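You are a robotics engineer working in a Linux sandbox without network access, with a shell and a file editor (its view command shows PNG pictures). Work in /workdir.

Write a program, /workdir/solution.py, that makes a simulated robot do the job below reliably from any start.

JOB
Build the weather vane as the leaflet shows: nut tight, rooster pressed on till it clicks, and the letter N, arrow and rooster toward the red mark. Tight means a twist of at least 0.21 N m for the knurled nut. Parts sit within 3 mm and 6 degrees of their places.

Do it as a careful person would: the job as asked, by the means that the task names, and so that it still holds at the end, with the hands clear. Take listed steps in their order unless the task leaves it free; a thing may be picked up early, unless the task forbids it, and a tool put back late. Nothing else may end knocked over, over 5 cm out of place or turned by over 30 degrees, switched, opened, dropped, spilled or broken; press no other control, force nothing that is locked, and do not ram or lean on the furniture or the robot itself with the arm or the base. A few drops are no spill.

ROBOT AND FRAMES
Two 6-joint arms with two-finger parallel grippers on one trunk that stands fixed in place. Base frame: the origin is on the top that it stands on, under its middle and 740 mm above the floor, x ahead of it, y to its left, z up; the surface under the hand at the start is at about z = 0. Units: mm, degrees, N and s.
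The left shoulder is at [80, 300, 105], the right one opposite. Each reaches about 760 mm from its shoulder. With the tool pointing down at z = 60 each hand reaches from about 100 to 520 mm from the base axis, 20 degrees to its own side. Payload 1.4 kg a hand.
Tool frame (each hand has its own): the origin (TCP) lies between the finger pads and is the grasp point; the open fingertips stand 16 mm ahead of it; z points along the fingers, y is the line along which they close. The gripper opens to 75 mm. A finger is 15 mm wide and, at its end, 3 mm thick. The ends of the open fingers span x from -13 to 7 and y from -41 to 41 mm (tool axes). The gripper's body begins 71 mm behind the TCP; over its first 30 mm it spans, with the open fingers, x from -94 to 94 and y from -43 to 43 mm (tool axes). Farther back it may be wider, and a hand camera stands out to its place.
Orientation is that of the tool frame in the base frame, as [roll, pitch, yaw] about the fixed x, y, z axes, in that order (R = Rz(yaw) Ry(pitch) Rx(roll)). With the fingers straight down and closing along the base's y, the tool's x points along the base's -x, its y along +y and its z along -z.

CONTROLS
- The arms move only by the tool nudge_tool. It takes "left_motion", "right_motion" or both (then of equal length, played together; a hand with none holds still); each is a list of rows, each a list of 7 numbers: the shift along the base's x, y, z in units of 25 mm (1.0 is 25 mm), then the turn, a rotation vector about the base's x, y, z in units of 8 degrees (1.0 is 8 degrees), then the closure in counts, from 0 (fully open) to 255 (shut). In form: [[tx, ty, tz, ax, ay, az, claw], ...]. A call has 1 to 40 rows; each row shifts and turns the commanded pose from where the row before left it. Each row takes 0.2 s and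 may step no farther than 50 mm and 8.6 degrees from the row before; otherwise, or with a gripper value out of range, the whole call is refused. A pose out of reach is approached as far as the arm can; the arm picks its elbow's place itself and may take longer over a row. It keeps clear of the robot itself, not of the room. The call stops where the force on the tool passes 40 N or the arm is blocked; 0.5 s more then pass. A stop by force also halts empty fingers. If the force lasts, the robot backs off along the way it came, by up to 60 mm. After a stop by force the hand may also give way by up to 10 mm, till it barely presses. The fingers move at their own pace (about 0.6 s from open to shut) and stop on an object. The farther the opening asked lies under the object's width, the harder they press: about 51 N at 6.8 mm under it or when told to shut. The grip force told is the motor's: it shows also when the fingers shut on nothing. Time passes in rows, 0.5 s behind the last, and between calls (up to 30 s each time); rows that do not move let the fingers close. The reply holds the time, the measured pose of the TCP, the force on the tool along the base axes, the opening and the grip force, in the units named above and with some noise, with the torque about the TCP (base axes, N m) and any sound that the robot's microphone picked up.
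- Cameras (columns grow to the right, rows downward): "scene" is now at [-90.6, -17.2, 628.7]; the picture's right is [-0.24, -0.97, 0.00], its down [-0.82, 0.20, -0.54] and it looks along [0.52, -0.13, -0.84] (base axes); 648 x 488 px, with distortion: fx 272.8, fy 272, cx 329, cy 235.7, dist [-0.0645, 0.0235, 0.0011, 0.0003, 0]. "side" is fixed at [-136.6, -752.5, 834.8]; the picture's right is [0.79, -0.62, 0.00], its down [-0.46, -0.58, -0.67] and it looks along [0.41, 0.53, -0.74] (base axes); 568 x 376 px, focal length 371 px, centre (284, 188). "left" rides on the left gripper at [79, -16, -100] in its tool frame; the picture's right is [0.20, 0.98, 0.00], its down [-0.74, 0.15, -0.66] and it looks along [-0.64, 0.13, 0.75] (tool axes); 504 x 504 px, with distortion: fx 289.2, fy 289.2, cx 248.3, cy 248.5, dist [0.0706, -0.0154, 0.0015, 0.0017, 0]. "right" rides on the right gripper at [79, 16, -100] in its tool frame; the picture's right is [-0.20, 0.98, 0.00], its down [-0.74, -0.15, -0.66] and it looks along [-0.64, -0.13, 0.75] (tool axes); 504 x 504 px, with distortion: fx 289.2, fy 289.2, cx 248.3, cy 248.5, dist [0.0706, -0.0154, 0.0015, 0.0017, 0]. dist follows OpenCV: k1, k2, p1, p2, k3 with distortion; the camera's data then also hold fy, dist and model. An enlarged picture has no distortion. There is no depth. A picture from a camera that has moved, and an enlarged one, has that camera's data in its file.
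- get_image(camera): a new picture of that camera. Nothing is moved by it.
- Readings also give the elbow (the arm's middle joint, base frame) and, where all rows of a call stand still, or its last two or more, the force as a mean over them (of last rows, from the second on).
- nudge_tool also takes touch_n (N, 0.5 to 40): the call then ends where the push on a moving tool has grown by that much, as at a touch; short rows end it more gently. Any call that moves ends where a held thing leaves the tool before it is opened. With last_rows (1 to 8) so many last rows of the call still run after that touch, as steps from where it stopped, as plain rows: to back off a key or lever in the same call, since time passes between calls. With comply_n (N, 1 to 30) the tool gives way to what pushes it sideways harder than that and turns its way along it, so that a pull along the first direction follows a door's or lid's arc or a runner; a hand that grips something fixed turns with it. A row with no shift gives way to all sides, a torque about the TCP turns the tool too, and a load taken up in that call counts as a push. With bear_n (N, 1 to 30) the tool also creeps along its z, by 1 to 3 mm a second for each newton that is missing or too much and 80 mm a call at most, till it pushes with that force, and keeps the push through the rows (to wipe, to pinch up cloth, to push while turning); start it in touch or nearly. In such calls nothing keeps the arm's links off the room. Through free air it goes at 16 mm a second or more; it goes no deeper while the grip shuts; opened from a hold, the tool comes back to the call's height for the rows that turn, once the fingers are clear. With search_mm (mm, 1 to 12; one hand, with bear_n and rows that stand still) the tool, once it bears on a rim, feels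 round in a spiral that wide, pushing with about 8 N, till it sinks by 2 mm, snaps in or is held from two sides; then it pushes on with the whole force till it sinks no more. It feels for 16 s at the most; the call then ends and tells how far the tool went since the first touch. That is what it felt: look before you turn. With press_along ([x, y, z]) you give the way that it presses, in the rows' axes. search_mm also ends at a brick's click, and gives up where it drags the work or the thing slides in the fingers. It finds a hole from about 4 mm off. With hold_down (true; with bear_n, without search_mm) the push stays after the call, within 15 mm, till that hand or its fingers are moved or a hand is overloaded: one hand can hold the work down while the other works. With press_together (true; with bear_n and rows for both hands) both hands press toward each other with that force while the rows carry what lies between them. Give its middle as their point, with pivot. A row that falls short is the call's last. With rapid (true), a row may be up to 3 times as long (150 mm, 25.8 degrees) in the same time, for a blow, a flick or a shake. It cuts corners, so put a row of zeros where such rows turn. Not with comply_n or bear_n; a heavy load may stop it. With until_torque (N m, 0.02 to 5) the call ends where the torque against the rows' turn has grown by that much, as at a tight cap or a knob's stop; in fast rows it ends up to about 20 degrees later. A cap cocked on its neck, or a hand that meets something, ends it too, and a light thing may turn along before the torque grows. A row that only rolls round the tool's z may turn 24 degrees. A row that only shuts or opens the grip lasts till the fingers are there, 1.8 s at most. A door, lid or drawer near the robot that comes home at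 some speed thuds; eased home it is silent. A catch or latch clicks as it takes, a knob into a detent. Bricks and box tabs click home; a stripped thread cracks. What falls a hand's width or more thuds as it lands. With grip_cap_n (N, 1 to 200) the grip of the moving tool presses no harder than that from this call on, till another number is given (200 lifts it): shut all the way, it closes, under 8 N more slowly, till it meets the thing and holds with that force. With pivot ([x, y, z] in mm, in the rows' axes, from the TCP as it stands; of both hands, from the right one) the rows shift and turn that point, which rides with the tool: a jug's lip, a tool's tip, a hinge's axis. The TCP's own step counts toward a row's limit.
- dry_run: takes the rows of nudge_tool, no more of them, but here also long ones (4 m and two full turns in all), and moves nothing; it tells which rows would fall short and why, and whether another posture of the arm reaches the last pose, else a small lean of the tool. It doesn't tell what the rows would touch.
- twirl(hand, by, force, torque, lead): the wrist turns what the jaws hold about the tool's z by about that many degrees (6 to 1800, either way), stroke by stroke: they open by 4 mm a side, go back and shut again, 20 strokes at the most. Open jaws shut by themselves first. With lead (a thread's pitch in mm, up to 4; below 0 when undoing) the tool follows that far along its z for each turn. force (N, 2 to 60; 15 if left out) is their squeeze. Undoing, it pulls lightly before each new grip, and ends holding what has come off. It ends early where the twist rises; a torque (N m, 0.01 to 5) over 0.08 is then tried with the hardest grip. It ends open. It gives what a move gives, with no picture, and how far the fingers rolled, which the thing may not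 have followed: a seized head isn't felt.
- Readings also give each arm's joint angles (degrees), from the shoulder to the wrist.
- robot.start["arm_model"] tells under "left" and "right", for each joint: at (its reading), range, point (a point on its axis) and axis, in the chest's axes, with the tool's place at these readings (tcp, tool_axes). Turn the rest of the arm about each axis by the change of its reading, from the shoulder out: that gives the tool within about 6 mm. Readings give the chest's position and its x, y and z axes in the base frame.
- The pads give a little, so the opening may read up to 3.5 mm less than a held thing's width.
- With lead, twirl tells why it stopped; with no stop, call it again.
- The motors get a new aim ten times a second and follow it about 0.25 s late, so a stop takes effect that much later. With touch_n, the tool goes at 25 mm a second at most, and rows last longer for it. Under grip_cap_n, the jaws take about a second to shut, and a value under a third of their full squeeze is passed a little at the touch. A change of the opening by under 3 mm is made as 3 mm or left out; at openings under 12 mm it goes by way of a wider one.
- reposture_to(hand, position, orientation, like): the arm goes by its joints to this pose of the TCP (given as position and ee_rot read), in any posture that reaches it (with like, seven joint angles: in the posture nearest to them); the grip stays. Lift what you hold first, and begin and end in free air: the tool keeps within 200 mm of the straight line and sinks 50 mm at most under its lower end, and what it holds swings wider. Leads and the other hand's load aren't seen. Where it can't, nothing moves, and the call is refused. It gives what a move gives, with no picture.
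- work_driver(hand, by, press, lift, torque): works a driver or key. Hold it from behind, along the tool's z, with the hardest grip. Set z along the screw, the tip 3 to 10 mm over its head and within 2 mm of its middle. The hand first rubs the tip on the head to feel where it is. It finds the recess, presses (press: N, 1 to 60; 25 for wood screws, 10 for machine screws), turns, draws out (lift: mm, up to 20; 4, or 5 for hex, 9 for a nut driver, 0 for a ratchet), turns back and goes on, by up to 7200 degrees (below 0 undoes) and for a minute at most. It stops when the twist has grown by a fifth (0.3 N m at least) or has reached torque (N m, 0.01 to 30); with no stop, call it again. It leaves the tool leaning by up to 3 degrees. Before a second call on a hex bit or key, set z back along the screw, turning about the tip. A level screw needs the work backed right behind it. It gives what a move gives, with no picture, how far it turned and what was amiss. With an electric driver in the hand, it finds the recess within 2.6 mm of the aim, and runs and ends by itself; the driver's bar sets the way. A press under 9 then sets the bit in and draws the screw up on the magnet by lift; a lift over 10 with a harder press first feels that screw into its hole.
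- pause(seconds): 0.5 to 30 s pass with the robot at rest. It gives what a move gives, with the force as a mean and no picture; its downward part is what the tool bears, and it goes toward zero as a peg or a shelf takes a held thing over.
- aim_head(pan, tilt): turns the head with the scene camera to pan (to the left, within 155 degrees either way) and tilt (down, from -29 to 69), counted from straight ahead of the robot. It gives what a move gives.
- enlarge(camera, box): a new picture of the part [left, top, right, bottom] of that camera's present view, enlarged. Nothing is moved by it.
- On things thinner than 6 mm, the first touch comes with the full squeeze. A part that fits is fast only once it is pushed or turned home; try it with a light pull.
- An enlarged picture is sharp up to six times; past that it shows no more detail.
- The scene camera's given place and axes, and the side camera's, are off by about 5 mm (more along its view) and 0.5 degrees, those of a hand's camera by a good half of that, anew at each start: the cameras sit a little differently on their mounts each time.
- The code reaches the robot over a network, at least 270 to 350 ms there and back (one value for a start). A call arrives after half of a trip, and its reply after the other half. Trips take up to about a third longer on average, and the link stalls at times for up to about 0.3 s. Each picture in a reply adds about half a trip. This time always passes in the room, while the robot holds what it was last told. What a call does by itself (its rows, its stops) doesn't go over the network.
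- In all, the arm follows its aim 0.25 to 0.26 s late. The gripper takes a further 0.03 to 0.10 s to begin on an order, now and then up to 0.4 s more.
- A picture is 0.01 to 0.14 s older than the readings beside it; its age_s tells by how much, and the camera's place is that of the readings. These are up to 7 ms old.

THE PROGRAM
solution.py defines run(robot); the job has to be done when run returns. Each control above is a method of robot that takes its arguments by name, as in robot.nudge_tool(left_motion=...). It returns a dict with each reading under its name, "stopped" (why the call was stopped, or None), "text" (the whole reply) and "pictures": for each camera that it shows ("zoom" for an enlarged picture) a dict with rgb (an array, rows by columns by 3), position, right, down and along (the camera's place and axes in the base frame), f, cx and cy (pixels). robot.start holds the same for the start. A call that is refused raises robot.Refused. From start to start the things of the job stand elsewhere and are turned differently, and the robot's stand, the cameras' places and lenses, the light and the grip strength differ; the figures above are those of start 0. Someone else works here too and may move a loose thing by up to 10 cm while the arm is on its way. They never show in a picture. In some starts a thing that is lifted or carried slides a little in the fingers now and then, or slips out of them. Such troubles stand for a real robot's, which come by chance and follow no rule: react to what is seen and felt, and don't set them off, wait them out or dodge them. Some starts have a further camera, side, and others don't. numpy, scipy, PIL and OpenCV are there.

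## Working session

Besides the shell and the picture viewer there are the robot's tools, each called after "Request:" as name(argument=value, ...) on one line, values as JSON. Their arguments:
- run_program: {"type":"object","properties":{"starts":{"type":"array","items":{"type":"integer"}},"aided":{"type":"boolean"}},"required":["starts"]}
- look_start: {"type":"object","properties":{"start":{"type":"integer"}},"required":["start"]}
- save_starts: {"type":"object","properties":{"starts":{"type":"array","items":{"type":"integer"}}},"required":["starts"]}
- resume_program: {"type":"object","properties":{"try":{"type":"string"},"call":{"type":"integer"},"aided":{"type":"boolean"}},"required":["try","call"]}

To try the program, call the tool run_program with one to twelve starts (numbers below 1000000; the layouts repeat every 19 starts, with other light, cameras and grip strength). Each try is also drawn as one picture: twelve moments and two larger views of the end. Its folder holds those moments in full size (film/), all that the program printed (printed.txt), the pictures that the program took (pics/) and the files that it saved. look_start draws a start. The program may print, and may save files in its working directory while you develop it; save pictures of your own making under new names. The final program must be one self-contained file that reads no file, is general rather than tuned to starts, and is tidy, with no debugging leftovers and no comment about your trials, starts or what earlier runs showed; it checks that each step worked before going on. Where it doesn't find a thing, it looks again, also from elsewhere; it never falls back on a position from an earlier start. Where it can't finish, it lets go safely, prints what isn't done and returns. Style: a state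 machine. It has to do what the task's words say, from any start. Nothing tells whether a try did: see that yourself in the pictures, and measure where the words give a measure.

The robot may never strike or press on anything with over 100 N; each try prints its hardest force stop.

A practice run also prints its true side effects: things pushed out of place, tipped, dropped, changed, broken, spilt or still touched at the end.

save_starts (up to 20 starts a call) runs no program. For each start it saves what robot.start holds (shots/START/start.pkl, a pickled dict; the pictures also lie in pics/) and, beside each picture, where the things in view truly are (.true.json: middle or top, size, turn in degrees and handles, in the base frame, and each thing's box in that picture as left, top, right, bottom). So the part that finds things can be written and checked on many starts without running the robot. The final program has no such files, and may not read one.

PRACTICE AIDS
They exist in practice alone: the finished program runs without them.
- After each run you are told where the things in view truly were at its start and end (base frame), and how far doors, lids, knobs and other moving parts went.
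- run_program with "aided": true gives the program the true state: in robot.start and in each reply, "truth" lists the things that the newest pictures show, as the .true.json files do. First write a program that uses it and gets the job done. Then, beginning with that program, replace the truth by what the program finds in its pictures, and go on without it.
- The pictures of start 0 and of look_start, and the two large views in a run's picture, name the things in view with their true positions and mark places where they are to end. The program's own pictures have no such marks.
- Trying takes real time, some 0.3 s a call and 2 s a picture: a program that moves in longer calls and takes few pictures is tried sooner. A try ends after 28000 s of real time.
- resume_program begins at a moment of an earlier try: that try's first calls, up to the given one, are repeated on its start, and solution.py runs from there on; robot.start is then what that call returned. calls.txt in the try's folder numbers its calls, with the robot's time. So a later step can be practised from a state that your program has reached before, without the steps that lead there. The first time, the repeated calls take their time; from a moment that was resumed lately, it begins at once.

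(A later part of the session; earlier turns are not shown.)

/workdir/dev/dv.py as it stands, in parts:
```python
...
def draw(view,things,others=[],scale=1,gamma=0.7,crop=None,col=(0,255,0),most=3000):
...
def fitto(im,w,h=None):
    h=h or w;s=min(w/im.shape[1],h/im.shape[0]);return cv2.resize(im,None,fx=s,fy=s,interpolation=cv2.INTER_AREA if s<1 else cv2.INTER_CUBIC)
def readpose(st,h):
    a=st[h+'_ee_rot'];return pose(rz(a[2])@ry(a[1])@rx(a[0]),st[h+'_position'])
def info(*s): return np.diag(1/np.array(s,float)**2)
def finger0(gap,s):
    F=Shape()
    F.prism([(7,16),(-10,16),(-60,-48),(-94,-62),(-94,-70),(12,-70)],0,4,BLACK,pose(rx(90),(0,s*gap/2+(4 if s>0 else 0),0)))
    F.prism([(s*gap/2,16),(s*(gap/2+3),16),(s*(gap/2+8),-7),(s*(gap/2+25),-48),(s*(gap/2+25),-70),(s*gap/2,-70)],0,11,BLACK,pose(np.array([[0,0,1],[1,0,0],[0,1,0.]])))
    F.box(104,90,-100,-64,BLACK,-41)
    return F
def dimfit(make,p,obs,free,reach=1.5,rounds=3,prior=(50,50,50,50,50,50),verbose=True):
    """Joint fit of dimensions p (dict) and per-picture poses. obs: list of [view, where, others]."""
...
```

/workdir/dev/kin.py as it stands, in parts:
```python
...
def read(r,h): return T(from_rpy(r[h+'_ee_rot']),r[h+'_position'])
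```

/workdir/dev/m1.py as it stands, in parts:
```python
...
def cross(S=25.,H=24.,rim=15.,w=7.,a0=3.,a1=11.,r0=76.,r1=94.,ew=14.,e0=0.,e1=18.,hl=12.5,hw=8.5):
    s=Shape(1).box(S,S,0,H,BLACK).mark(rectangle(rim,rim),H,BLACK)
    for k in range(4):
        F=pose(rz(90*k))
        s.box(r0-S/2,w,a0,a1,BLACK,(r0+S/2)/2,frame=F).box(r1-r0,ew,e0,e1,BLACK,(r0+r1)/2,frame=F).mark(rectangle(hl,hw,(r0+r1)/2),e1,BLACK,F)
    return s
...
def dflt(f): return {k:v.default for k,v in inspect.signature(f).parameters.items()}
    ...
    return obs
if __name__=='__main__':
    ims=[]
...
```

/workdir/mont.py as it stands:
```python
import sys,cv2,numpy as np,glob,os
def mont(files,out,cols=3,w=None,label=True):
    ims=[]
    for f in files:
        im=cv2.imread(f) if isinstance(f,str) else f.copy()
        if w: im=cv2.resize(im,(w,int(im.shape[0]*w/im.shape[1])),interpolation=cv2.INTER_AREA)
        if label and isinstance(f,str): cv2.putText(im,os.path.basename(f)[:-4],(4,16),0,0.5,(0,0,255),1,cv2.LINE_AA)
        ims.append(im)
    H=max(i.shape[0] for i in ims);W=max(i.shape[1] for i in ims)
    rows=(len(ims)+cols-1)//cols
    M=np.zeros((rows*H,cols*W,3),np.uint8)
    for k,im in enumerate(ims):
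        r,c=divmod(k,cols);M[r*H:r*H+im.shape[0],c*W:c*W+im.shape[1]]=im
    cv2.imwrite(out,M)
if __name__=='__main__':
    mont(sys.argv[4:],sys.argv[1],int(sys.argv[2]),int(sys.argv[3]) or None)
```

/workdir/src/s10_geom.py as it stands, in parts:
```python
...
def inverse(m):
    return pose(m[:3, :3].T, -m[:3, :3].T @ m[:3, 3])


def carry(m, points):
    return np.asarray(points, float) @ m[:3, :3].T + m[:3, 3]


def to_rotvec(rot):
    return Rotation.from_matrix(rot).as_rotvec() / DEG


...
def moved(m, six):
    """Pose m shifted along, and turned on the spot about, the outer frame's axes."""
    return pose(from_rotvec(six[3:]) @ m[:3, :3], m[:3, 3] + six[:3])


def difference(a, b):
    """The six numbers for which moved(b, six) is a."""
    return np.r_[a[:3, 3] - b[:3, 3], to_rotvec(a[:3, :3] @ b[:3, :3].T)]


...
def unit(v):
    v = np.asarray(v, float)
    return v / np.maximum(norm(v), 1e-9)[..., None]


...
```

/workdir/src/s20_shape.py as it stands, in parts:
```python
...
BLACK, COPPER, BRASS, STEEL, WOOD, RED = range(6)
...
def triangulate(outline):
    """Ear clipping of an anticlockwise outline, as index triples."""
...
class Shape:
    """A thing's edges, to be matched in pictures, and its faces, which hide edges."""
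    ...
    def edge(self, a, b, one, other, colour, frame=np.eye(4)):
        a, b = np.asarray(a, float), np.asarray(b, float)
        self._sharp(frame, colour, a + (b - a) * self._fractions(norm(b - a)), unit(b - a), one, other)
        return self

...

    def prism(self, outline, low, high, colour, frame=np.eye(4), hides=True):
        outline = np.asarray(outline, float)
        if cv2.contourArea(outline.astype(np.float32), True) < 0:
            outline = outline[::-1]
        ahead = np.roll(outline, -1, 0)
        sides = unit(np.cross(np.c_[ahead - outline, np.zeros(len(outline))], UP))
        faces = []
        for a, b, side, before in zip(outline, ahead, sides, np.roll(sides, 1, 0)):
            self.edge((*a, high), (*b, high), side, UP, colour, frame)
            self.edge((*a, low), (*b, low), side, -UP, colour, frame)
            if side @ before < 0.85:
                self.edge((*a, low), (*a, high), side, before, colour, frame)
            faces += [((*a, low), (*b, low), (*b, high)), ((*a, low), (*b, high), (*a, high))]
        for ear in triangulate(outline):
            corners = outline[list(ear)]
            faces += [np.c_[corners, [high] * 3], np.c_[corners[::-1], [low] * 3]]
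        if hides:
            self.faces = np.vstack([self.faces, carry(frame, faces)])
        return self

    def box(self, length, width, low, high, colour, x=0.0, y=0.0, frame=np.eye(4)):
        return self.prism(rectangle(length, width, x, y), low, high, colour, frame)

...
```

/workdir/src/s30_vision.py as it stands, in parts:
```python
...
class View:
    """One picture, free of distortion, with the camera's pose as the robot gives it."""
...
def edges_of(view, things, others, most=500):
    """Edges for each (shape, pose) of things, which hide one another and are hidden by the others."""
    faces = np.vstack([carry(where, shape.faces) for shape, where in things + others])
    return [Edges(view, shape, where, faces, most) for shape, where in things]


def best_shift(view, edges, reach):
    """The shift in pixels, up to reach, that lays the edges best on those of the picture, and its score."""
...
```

View /workdir/v/a.png

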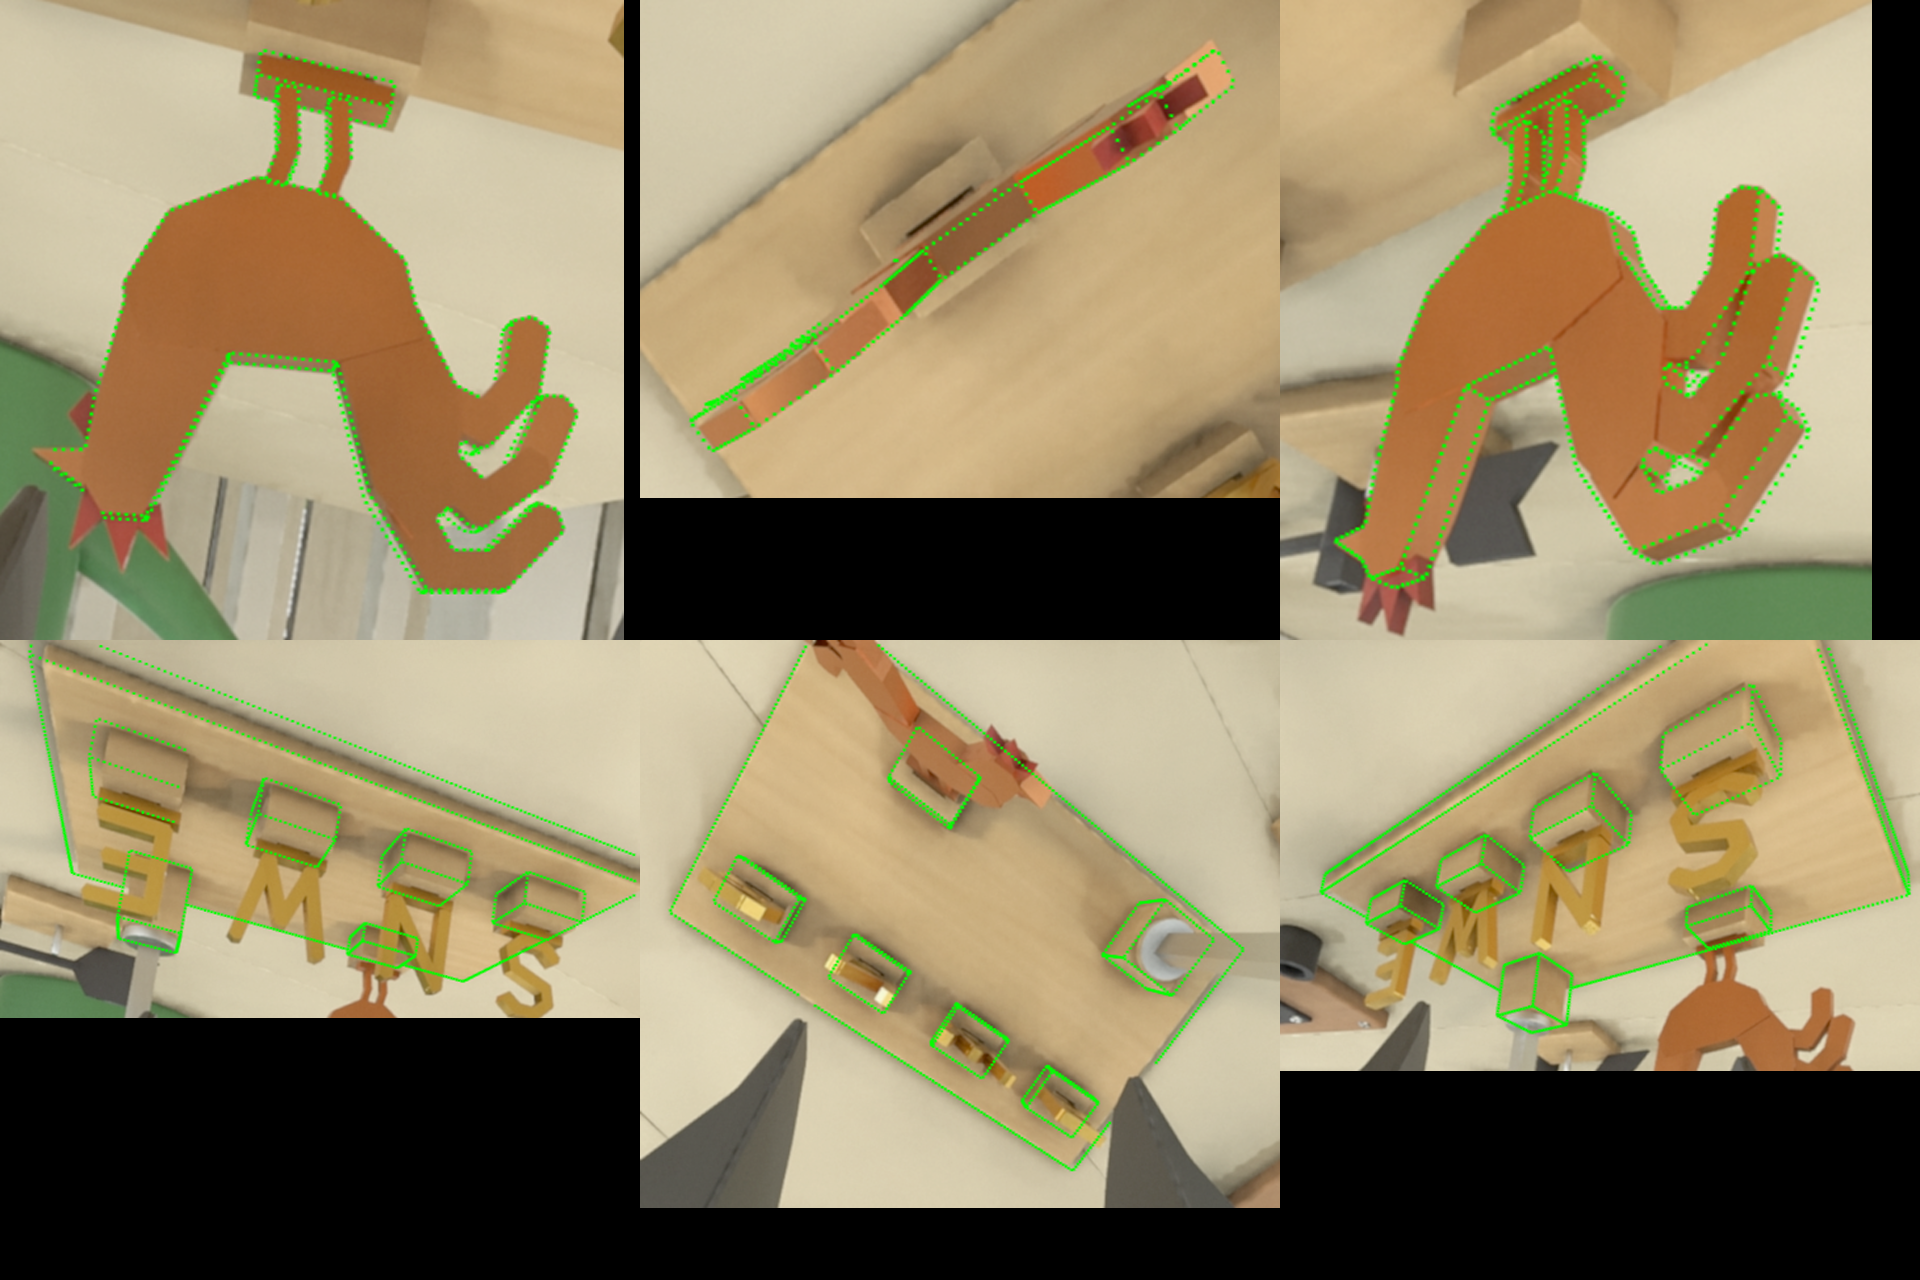

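View /workdir/v/b.png

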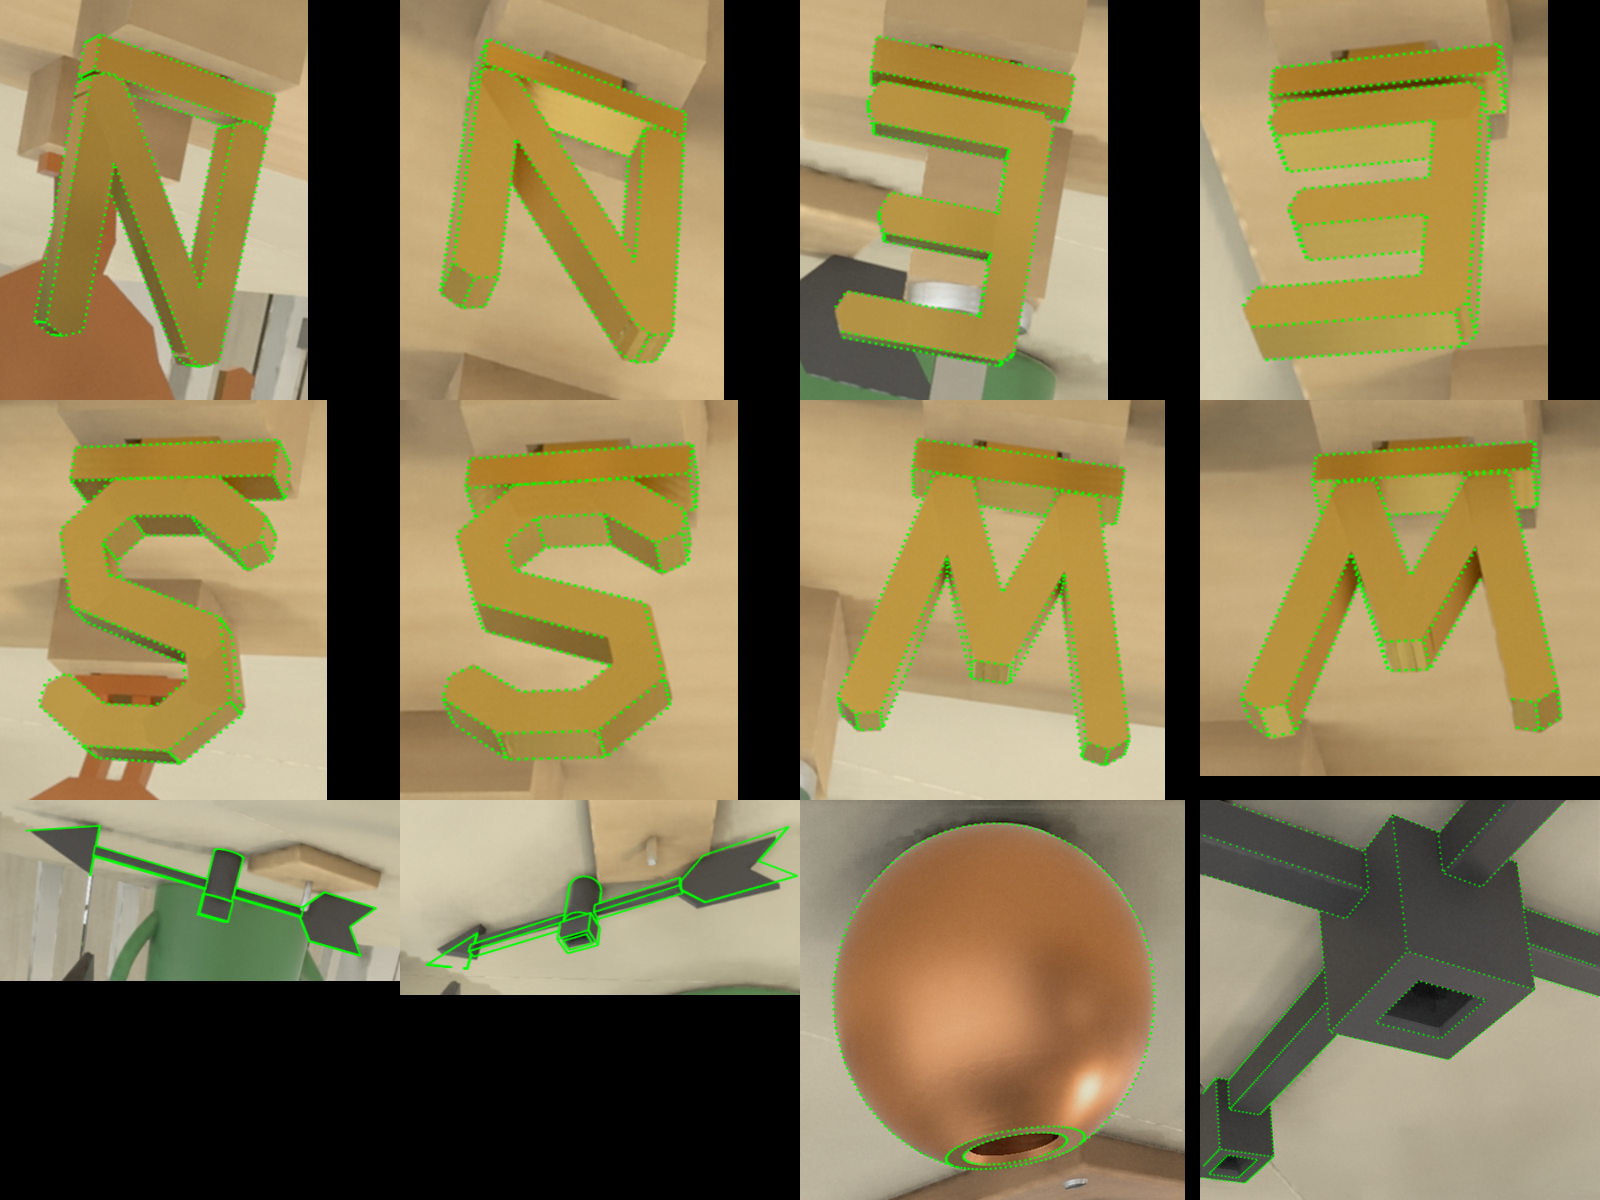

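```bash
cd /workdir/dev && cat > f1.py <<'E'
from dv import *
ims=[]
for s in (0,5,11):
    st=pickle.load(open(f'../shots/{s}/start.pkl','rb'))
    for h in HANDS:
        v=View(st['pictures'][h]);W=inverse(v.given)@readpose(st,h)
        ims.append(draw(v,[(finger0(75,k),W) for k in (1,-1)],[],2,gamma=0.5)[500:]) if s==0 else ims.append(draw(v,[],[],2,gamma=0.5)[500:])
        print(s,h,inverse(W)[:3,3],to_rotvec(inverse(W)[:3,:3]),v.focal,v.centre)
mont(ims,'../v/a.png',2)
log=pickle.load(open('../runs/006_start15/log.pkl','rb'));print(log[0][2]['rgb'].shape,{k:v for k,v in log[0][2].items() if k!='rgb'})
log=pickle.load(open('../runs/005_start15/log.pkl','rb'));print(log[0][2]['rgb'].shape)
E
python3 f1.py
```

```text
0 right [  79.38   15.74 -101.2 ] [-29.5  -36.25  96.89] [289.2 289.2] [247.8 248. ]
0 left [  79.16  -15.98 -101.24] [-34.43 -28.03  74.76] [289.2 289.2] [247.8 248. ]
5 right [  78.97   17.73 -101.02] [-29.53 -36.24  96.82] [289.2 289.2] [247.8 248. ]
5 left [  78.43  -15.84 -101.27] [-34.37 -27.85  74.62] [289.2 289.2] [247.8 248. ]
11 right [  78.16   17.08 -100.89] [-29.55 -36.31  96.79] [289.2 289.2] [247.8 248. ]
11 left [  78.18  -16.15 -101.08] [-34.35 -28.07  74.7 ] [289.2 289.2] [247.8 248. ]
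(504, 504, 3) {'position': array([395.1, -38.3, 112.4]), 'right': array([-0.95, -0.28,  0.12]), 'down': array([0.05, 0.27, 0.96]), 'along': array([-0.3 ,  0.92, -0.24]), 'f': 1223.5, 'cx': 248.5, 'cy': 680.6, 'age_s': 0.035}
(488, 648, 3)
```

View /workdir/v/a.png

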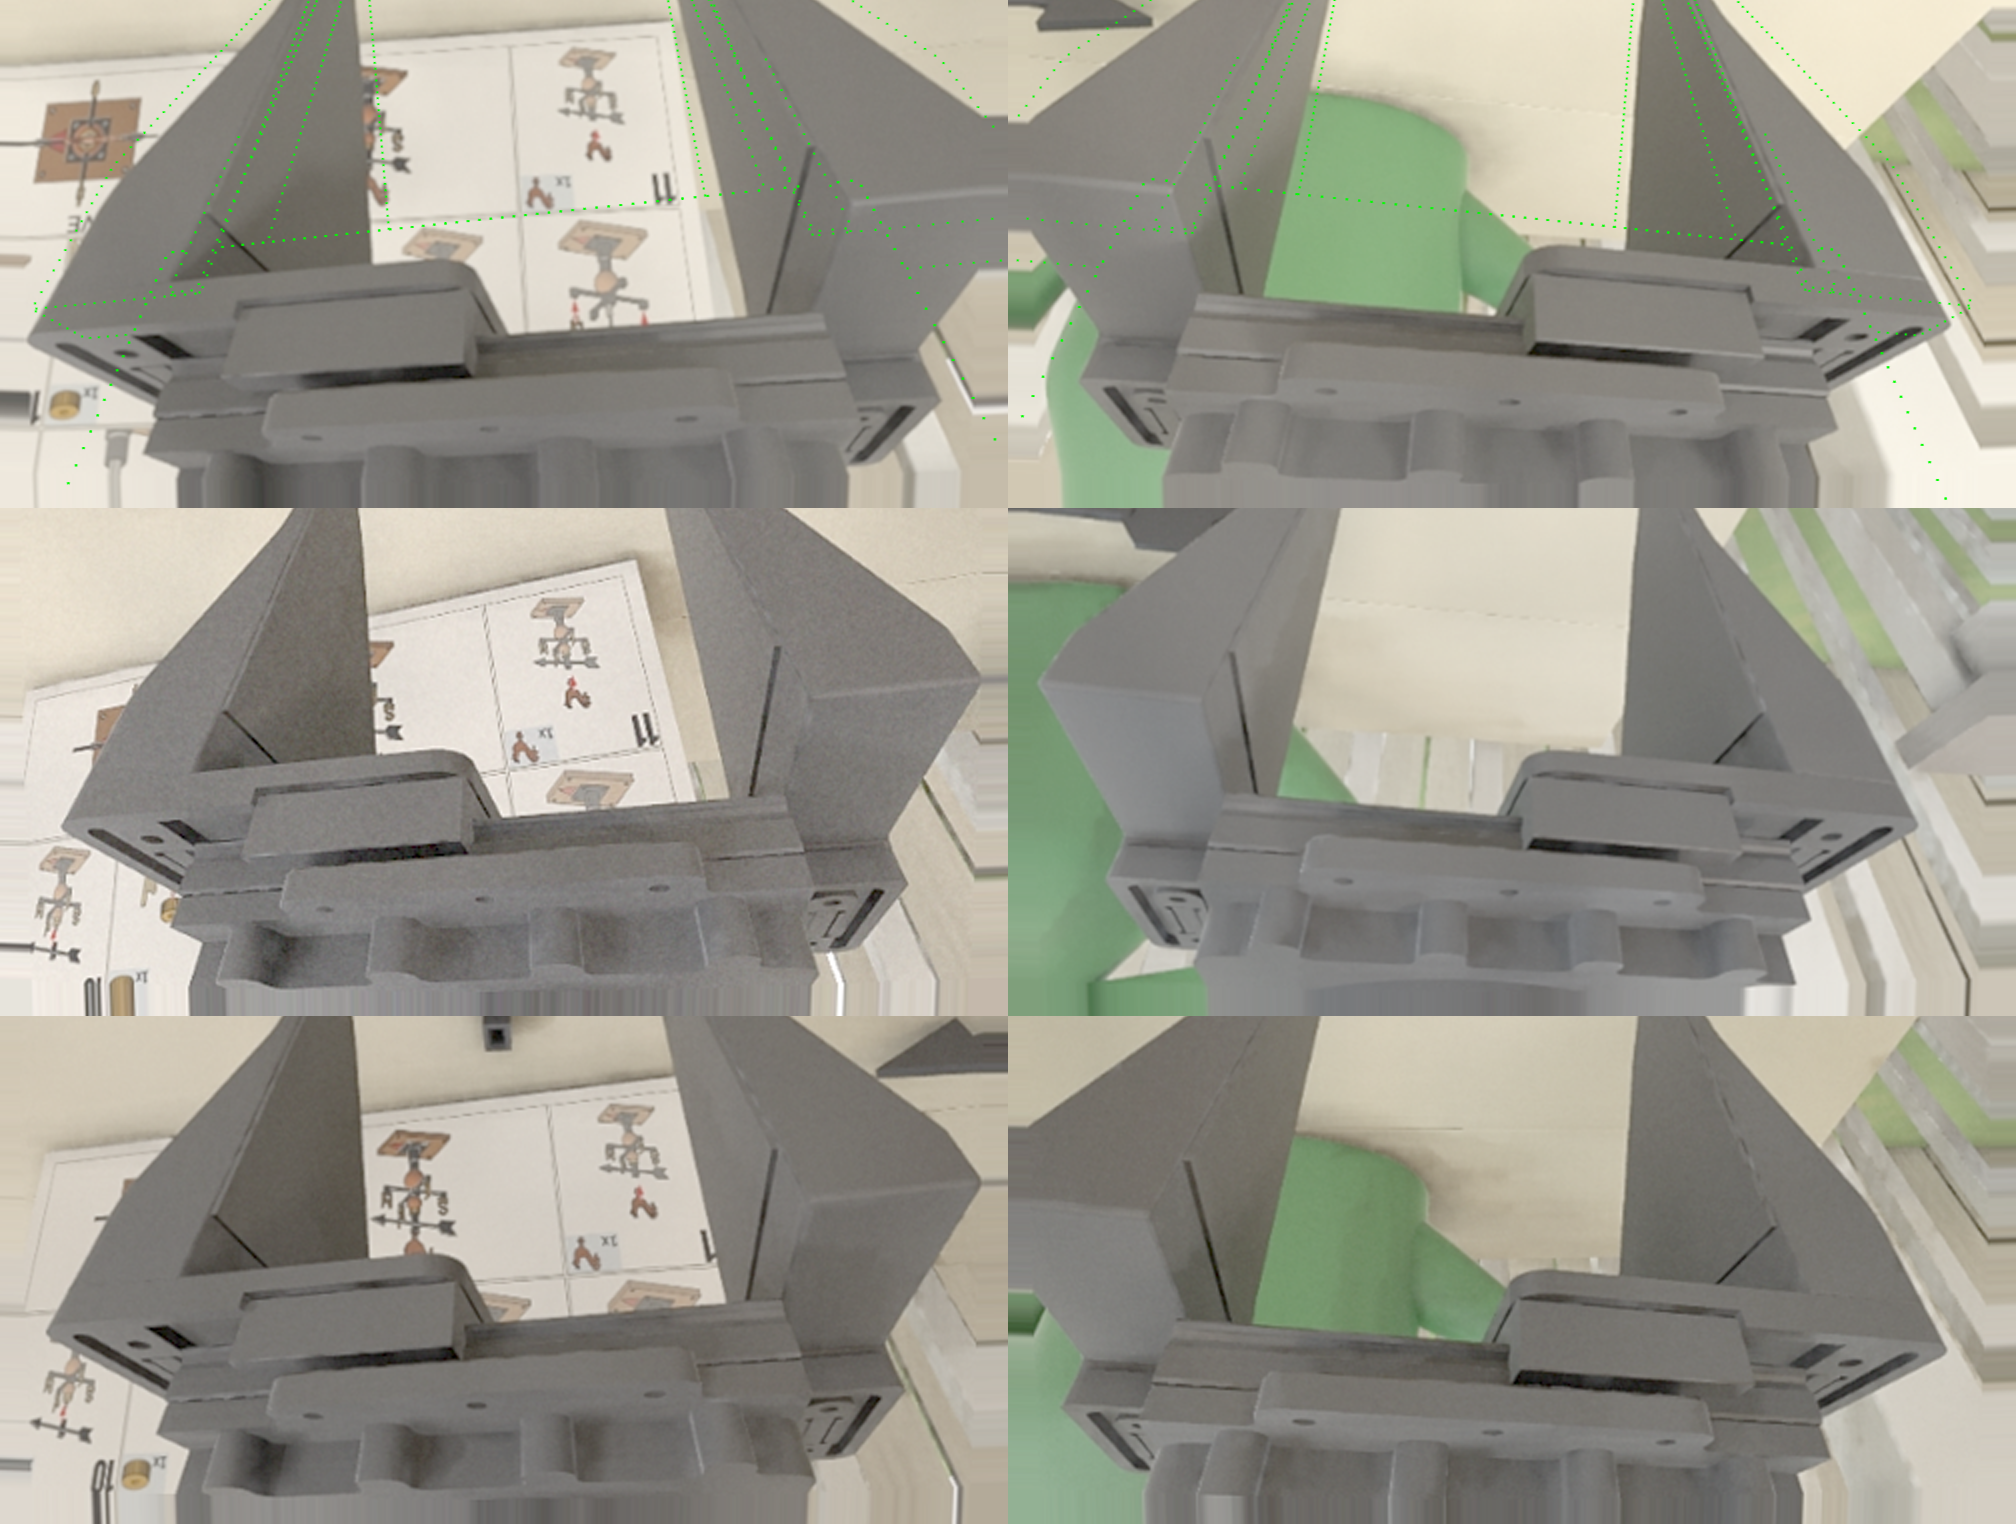

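```bash
cd /workdir && python3 - <<'E'
s=open('src/s20_shape.py').read()
a=s.index("    def prism(");b=s.index("    def box(")
s=s[:a]+'''    def loft(self, sections, colour, frame=np.eye(4)):
        """A body through level sections, each an (outline, z), listed from below; the outlines run anticlockwise."""
        rings = np.array([np.c_[outline, np.full(len(outline), z)] for outline, z in sections], float)
        ahead = np.roll(rings, -1, 1)
        walls = unit(np.cross(ahead[1:] - rings[:-1], rings[1:] - ahead[:-1]))
        ends = np.tile(UP, (1, rings.shape[1], 1))
        normals = np.concatenate([-ends, walls, ends])
        for k, n in np.ndindex(rings.shape[:2]):
            if normals[k, n] @ normals[k + 1, n] < 0.85:
                self.edge(rings[k, n], ahead[k, n], normals[k, n], normals[k + 1, n], colour, frame)
            if k and normals[k, n] @ normals[k, n - 1] < 0.85:
                self.edge(rings[k - 1, n], rings[k, n], normals[k, n], normals[k, n - 1], colour, frame)
        ears = np.array(triangulate(rings[0, :, :2]))
        faces = [np.stack(corners, 2).reshape(-1, 3, 3) for corners in
                 ((rings[:-1], ahead[:-1], ahead[1:]), (rings[:-1], ahead[1:], rings[1:]))]
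        self.faces = np.vstack([self.faces, carry(frame, np.vstack(faces + [rings[-1][ears], rings[0][ears[:, ::-1]]]))])
        return self

    def prism(self, outline, low, high, colour, frame=np.eye(4)):
        outline = np.asarray(outline, float)
        if cv2.contourArea(outline.astype(np.float32), True) < 0:
            outline = outline[::-1]
        return self.loft([(outline, low), (outline, high)], colour, frame)

'''+s[b:]
open('src/s20_shape.py','w').write(s)
E
cd dev && cat > f2.py <<'E'
from m1 import *
def fing(gap=75.,zt=16.,n0=7.,n1=9.,n2=11.,f0=-8.,f1=-21.,f2=-52.,t0=3.,t1=7.,t2=24.,z1=-7.,z2=-46.,o0=6.,o1=7.,o2=9.):
    s=Shape(1.5)
    for k in (1,-1):
        secs=[]
        for z,n,f,t,o in ((z2,n2,f2,t2,o2),(z1,n1,f1,t1,o1),(zt,n0,f0,t0,o0)):
            P=np.array([(f,0),(n,0),(o,t),(f+1,t)])+(0,gap/2)
            secs.append(((P*(1,k))[::k],z))
        s.loft(secs,BLACK)
    keep=(s.sharp[:,2]>z2+1)
    s.sharp=s.sharp[keep]
    return s
if __name__=='__main__':
    obs=[];nom=[]
    p=dflt(fing);sh=fing()
    for s in range(19):
        st=pickle.load(open(f'../shots/{s}/start.pkl','rb'))
        for h in HANDS:
            v=View(st['pictures'][h]);W=inverse(v.given)@readpose(st,h);nom.append(W)
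            sft,sc=best_shift(v,edges_of(v,[(sh,W)],[]),20)
            obs.append([v,moved(W,np.r_[sft/v.focal*W[2,3],0,0,0,0]),[]])
    for it in range(8):
        sh=fing(**p);X=[]
        for o,W in zip(obs,nom):
            x0=difference(inverse(o[1]),inverse(W))
            x,_,e=fit(lambda x:[(o[0],[(sh,inverse(moved(inverse(W),x)))],[])],x0,np.zeros(6),info(2.5,2.5,2.5,.8,.8,.8),(3,1.5),60)
            o[1]=inverse(moved(inverse(W),x));X.append(np.r_[x,e[0].found])
        X=np.array(X);print('R',X[::2].mean(0),X[::2].std(0));print('L',X[1::2].mean(0),X[1::2].std(0))
        # pin poses (minus the mean error) and fit the dimensions
        m=X[:,:6].mean(0)*[1,0,1,0,1,0]
        for o,W,x in zip(obs,nom,X): o[1]=inverse(moved(inverse(W),x[:6]-m))
        p=dimfit(fing,p,obs,[k for k in p if k not in('gap','z2')],reach=2,rounds=2,prior=(.05,.05,.05,.02,.02,.02),verbose=it in(3,7))
    print(X[:10])
    mont([draw(o[0],[(fing(**p),o[1])],[],3,gamma=0.6,crop=30) for o in obs[:2]+obs[10:12]],'../v/a.png',2)
E
time python3 f2.py
```

```text
R [ 5.89  2.29  6.68  0.55 -3.11  0.9   0.63] [2.79 2.01 3.06 0.46 0.39 0.66 0.06]
L [ 5.2  -2.48  8.58 -0.37 -2.88 -0.89  0.62] [2.88 1.9  2.31 0.63 0.77 0.55 0.08]
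R [ 2.92 -1.    1.73 -0.76 -1.24  0.4   0.63] [3.68 2.64 3.   0.6  1.31 0.73 0.07]
L [ 1.86  0.91  3.31  0.76 -0.75 -0.19  0.63] [2.07 1.58 3.3  0.69 0.89 0.34 0.07]
R [ 2.48 -1.39  1.9  -0.82 -1.18  0.26  0.69] [2.42 3.2  3.27 0.58 0.55 0.69 0.09]
L [ 2.3   0.97  4.54  0.73 -1.29 -0.15  0.68] [2.25 1.62 2.97 0.69 0.66 0.38 0.08]
R [ 1.74 -1.56  0.66 -0.81 -0.8   0.17  0.76] [2.33 3.58 3.25 0.73 0.48 0.77 0.09]
L [ 1.64  1.21  3.34  0.75 -0.95 -0.06  0.74] [2.22 1.8  2.87 0.65 0.69 0.41 0.08]
{'zt': (15.07, 0.09), 'n0': (4.84, 0.08), 'n1': (8.08, 0.05), 'n2': (11.04, 0.06), 'f0': (-6.25, 0.15), 'f1': (-30.28, 0.2), 'f2': (-47.37, 0.17), 't0': (2.49, 0.09), 't1': (5.81, 0.09), 't2': (34.56, 0.75), 'z1': (-18.38, 0.26), 'o0': (6.1, 0.11), 'o1': (9.46, 0.14), 'o2': (-0.65, 0.54)} support [0.4  0.72 0.77 0.83]
R [ 0.86 -1.52 -0.34 -0.77 -0.37  0.19  0.76] [2.22 3.73 3.38 0.9  0.5  0.81 0.09]
L [ 0.76  1.14  2.19  0.74 -0.48 -0.1   0.74] [2.2  1.94 2.76 0.64 0.66 0.46 0.08]
R [ 0.51 -1.53 -0.74 -0.75 -0.18  0.16  0.77] [2.27 3.71 3.4  0.95 0.53 0.74 0.09]
L [ 0.44  1.16  1.78  0.74 -0.3  -0.08  0.75] [2.31 1.86 2.72 0.65 0.59 0.42 0.08]
R [ 0.2  -1.68 -1.21 -0.75  0.03  0.07  0.78] [2.32 3.46 3.3  0.85 0.5  0.63 0.1 ]
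L [ 0.1   1.3   1.38  0.73 -0.09 -0.    0.75] [2.34 1.76 2.77 0.66 0.55 0.41 0.08]
R [ 0.12 -1.77 -1.32 -0.77  0.06  0.04  0.78] [2.34 3.25 3.2  0.72 0.43 0.6  0.1 ]
L [-0.01  1.35  1.32  0.74 -0.06  0.02  0.76] [2.32 1.73 2.8  0.66 0.53 0.41 0.09]
{'zt': (15.01, 0.09), 'n0': (4.68, 0.08), 'n1': (8.07, 0.05), 'n2': (10.89, 0.06), 'f0': (-6.35, 0.15), 'f1': (-31.73, 0.17), 'f2': (-47.55, 0.19), 't0': (2.45, 0.09), 't1': (5.63, 0.09), 't2': (33.98, 0.63), 'z1': (-20.22, 0.21), 'o0': (5.89, 0.11), 'o1': (10.09, 0.12), 'o2': (-2.07, 0.47)} support [0.42 0.76 0.8  0.86]
[[-0.8  10.01  1.72  2.01 -1.2   2.32  0.42]
 [-2.06  1.81  1.81  0.88 -0.23 -0.04  0.85]
 [-0.36 -4.17  2.38 -0.68 -0.05  0.22  0.86]
 [ 1.74  2.36  2.65  0.53 -0.13 -0.34  0.77]
 [ 0.14 -2.8   2.05 -1.27  0.21 -0.09  0.84]
 [-3.26 -0.21  1.5   0.91  0.31  0.08  0.79]
 [ 0.55 -4.15  2.59 -0.97  0.06 -0.37  0.82]
 [-1.29 -0.5   0.84  0.41  0.14 -0.2   0.76]
 [-1.38 -2.55 -0.37 -1.66  0.46 -0.51  0.71]
 [ 1.93  2.49  0.31  0.72  0.15  0.32  0.81]]
real	0m19.380s
user	0m17.893s
sys	0m0.640s
```

View /workdir/v/a.png

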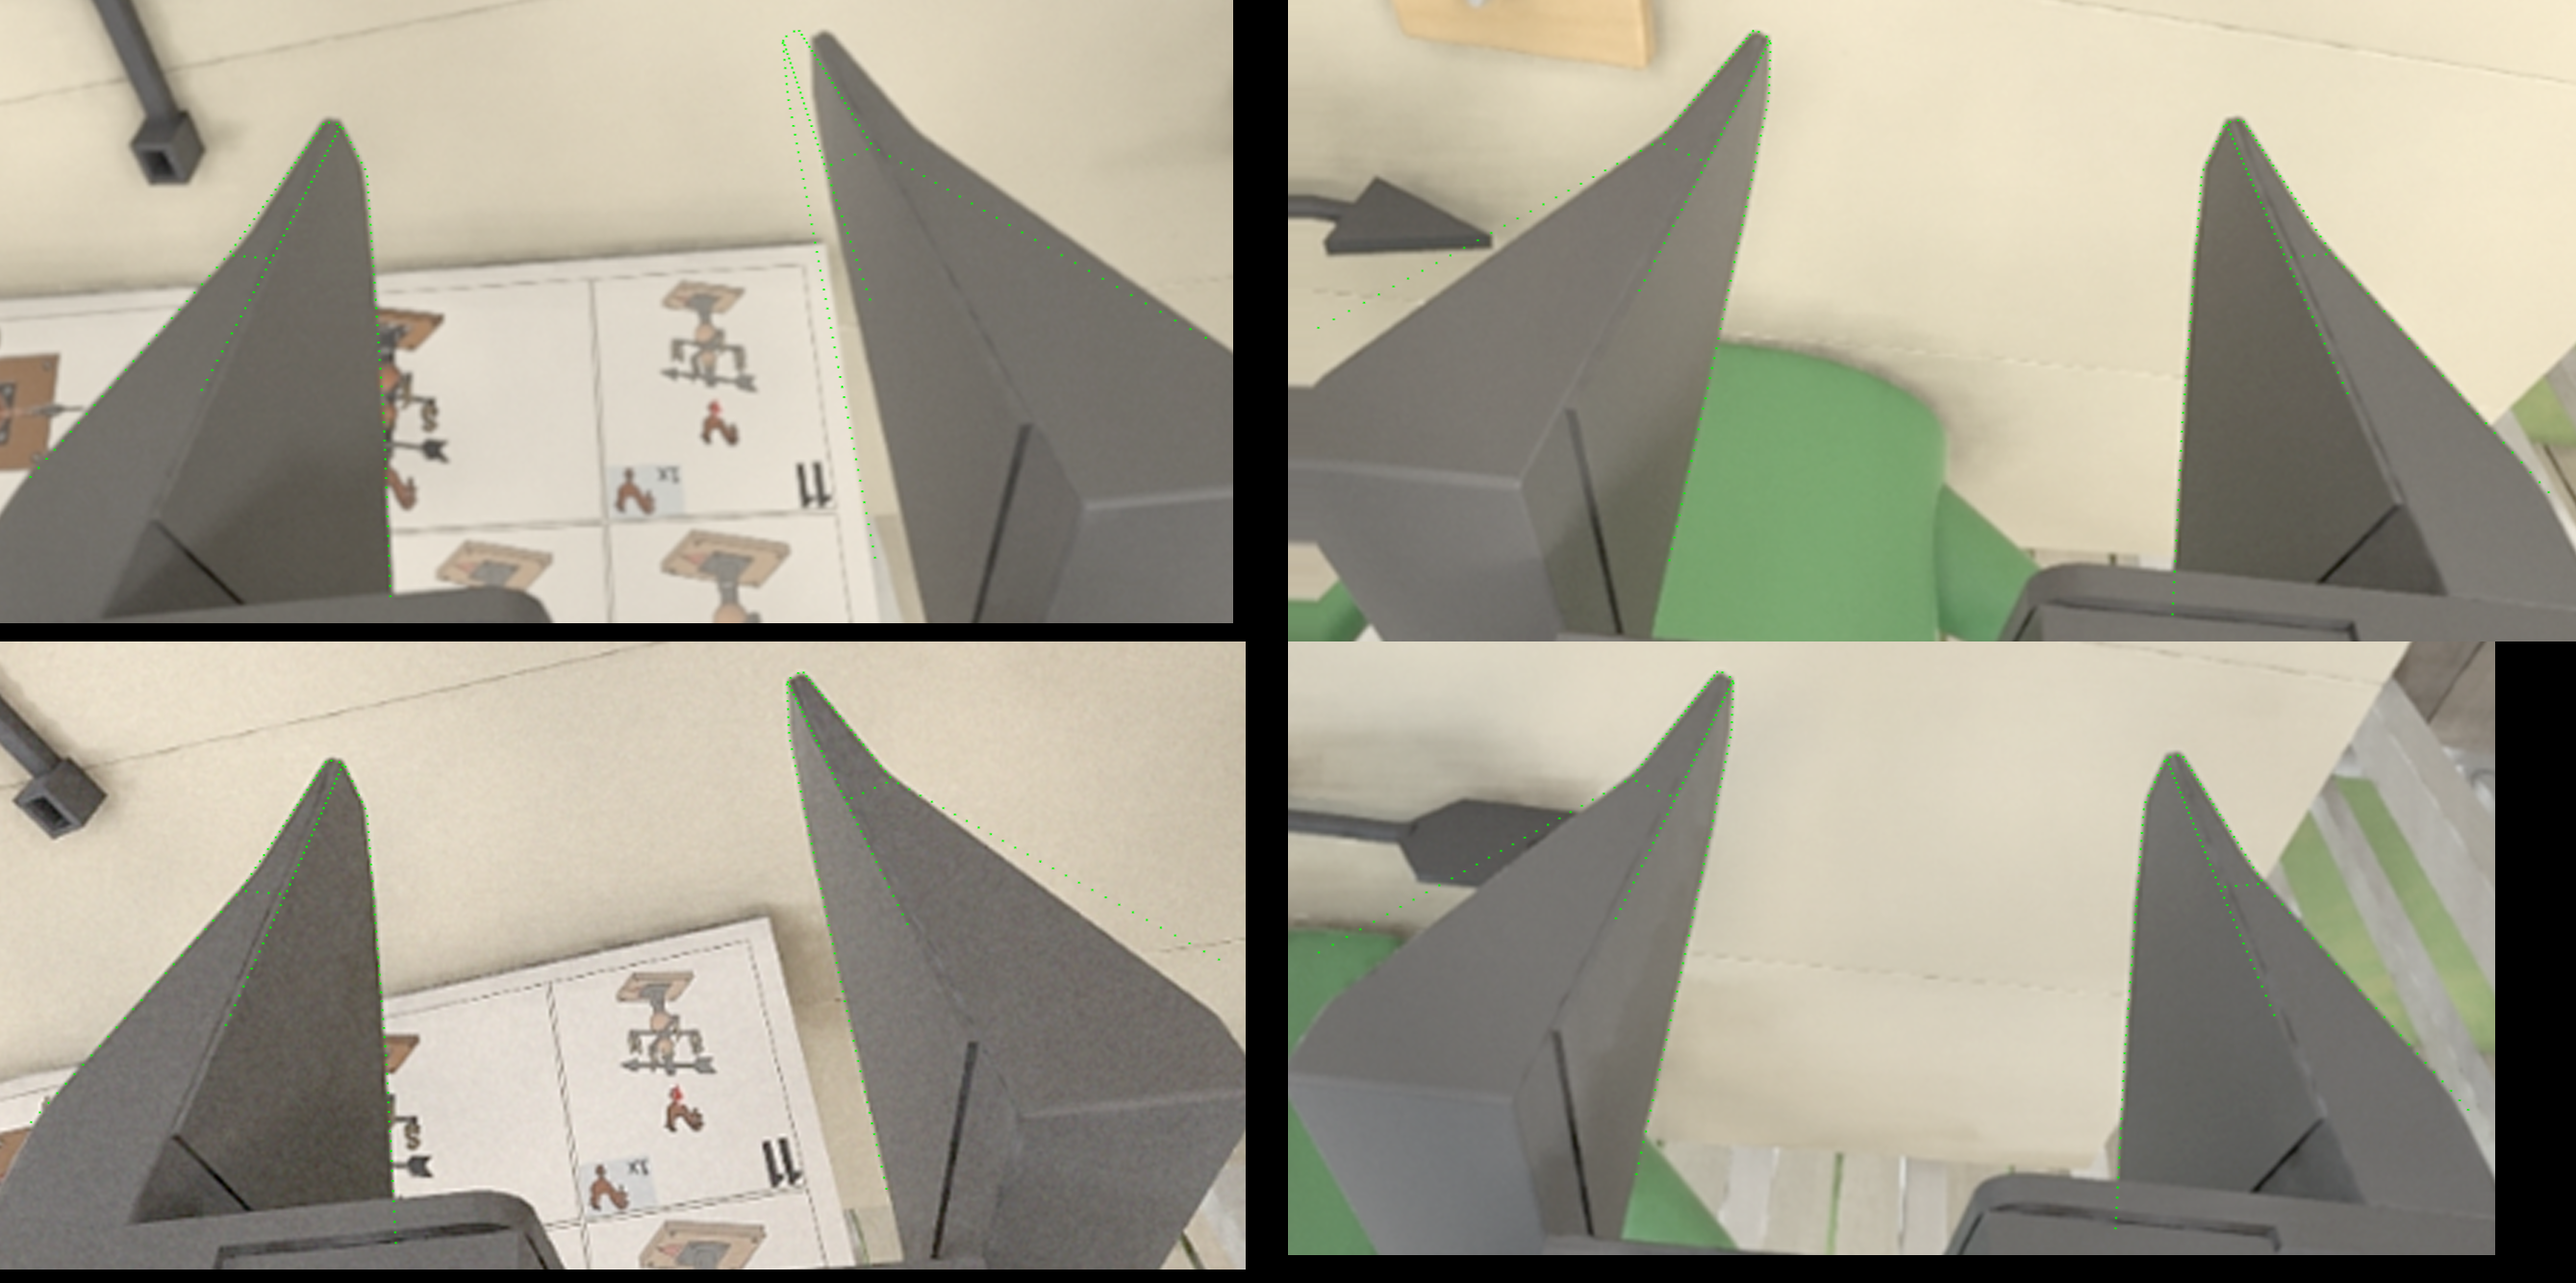

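```bash
cd /workdir/dev && cat > f3.py <<'E'
from dv import *
ims=[]
for s in range(19):
    st=pickle.load(open(f'../shots/{s}/start.pkl','rb'));im=np.ascontiguousarray(st['pictures']['scene']['rgb'][...,::-1]);cv2.putText(im,str(s),(5,25),0,1,(0,0,255),2);ims.append(fitto(im,480))
    print(s,st['pictures']['scene']['position'],st['pictures']['scene']['f'],st['head pan, tilt'],list(st['pictures']))
mont(ims,'../v/a.png',4)
E
python3 f3.py
```

```text
0 [-90.6 -17.2 628.7] 272.8 [-13.9, 57.3] ['scene', 'right', 'left', 'side']
1 [-94.4 -14.9 624.4] 332.3 [-12.8, 60.9] ['scene', 'right', 'left', 'side']
2 [-79. -11. 642.] 283.4 [-7.7, 47.4] ['scene', 'right', 'left', 'side']
3 [-88.6 -23.9 633.1] 319.0 [-18.5, 53.9] ['scene', 'right', 'left', 'side']
4 [-99.2 -46.4 634.7] 338.0 [-37.3, 52.8] ['scene', 'right', 'left', 'side']
5 [-90.3 -31.6 634.7] 351.0 [-24.4, 52.7] ['scene', 'right', 'left', 'side']
6 [-101.4  -26.6  621.6] 340.9 [-24.4, 63.3] ['scene', 'right', 'left', 'side']
7 [-86.6  27.3 637. ] 292.7 [20.4, 51.0] ['scene', 'right', 'left', 'side']
8 [-84.3 -12.4 634.9] 325.7 [-9.3, 52.5] ['scene', 'right', 'left', 'side']
9 [-81.7 -19.7 640.6] 361.2 [-14.1, 48.5] ['scene', 'right', 'left', 'side']
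10 [-88.9 -19.2 631.1] 281.1 [-15.1, 55.5] ['scene', 'right', 'left', 'side']
11 [-92.8 -22.9 628.1] 277.7 [-18.8, 57.8] ['scene', 'right', 'left', 'side']
12 [-86.   -1.1 629.8] 305.4 [-0.9, 55.7] ['scene', 'right', 'left', 'side']
13 [-84.8  -7.6 633.5] 337.0 [-5.8, 53.7] ['scene', 'right', 'left', 'side']
14 [-87.3  -1.8 630.1] 300.7 [-1.4, 56.3] ['scene', 'right', 'left', 'side']
15 [-85.5  11.3 633.1] 265.8 [8.6, 53.9] ['scene', 'right', 'left', 'side']
16 [-88.1  -4.6 629.3] 326.3 [-3.7, 56.9] ['scene', 'right', 'left', 'side']
17 [-90.6 -16.1 628.3] 349.6 [-13.1, 57.6] ['scene', 'right', 'left', 'side']
18 [-90.5 -31.9 634.7] 294.8 [-24.7, 52.8] ['scene', 'right', 'left', 'side']
```

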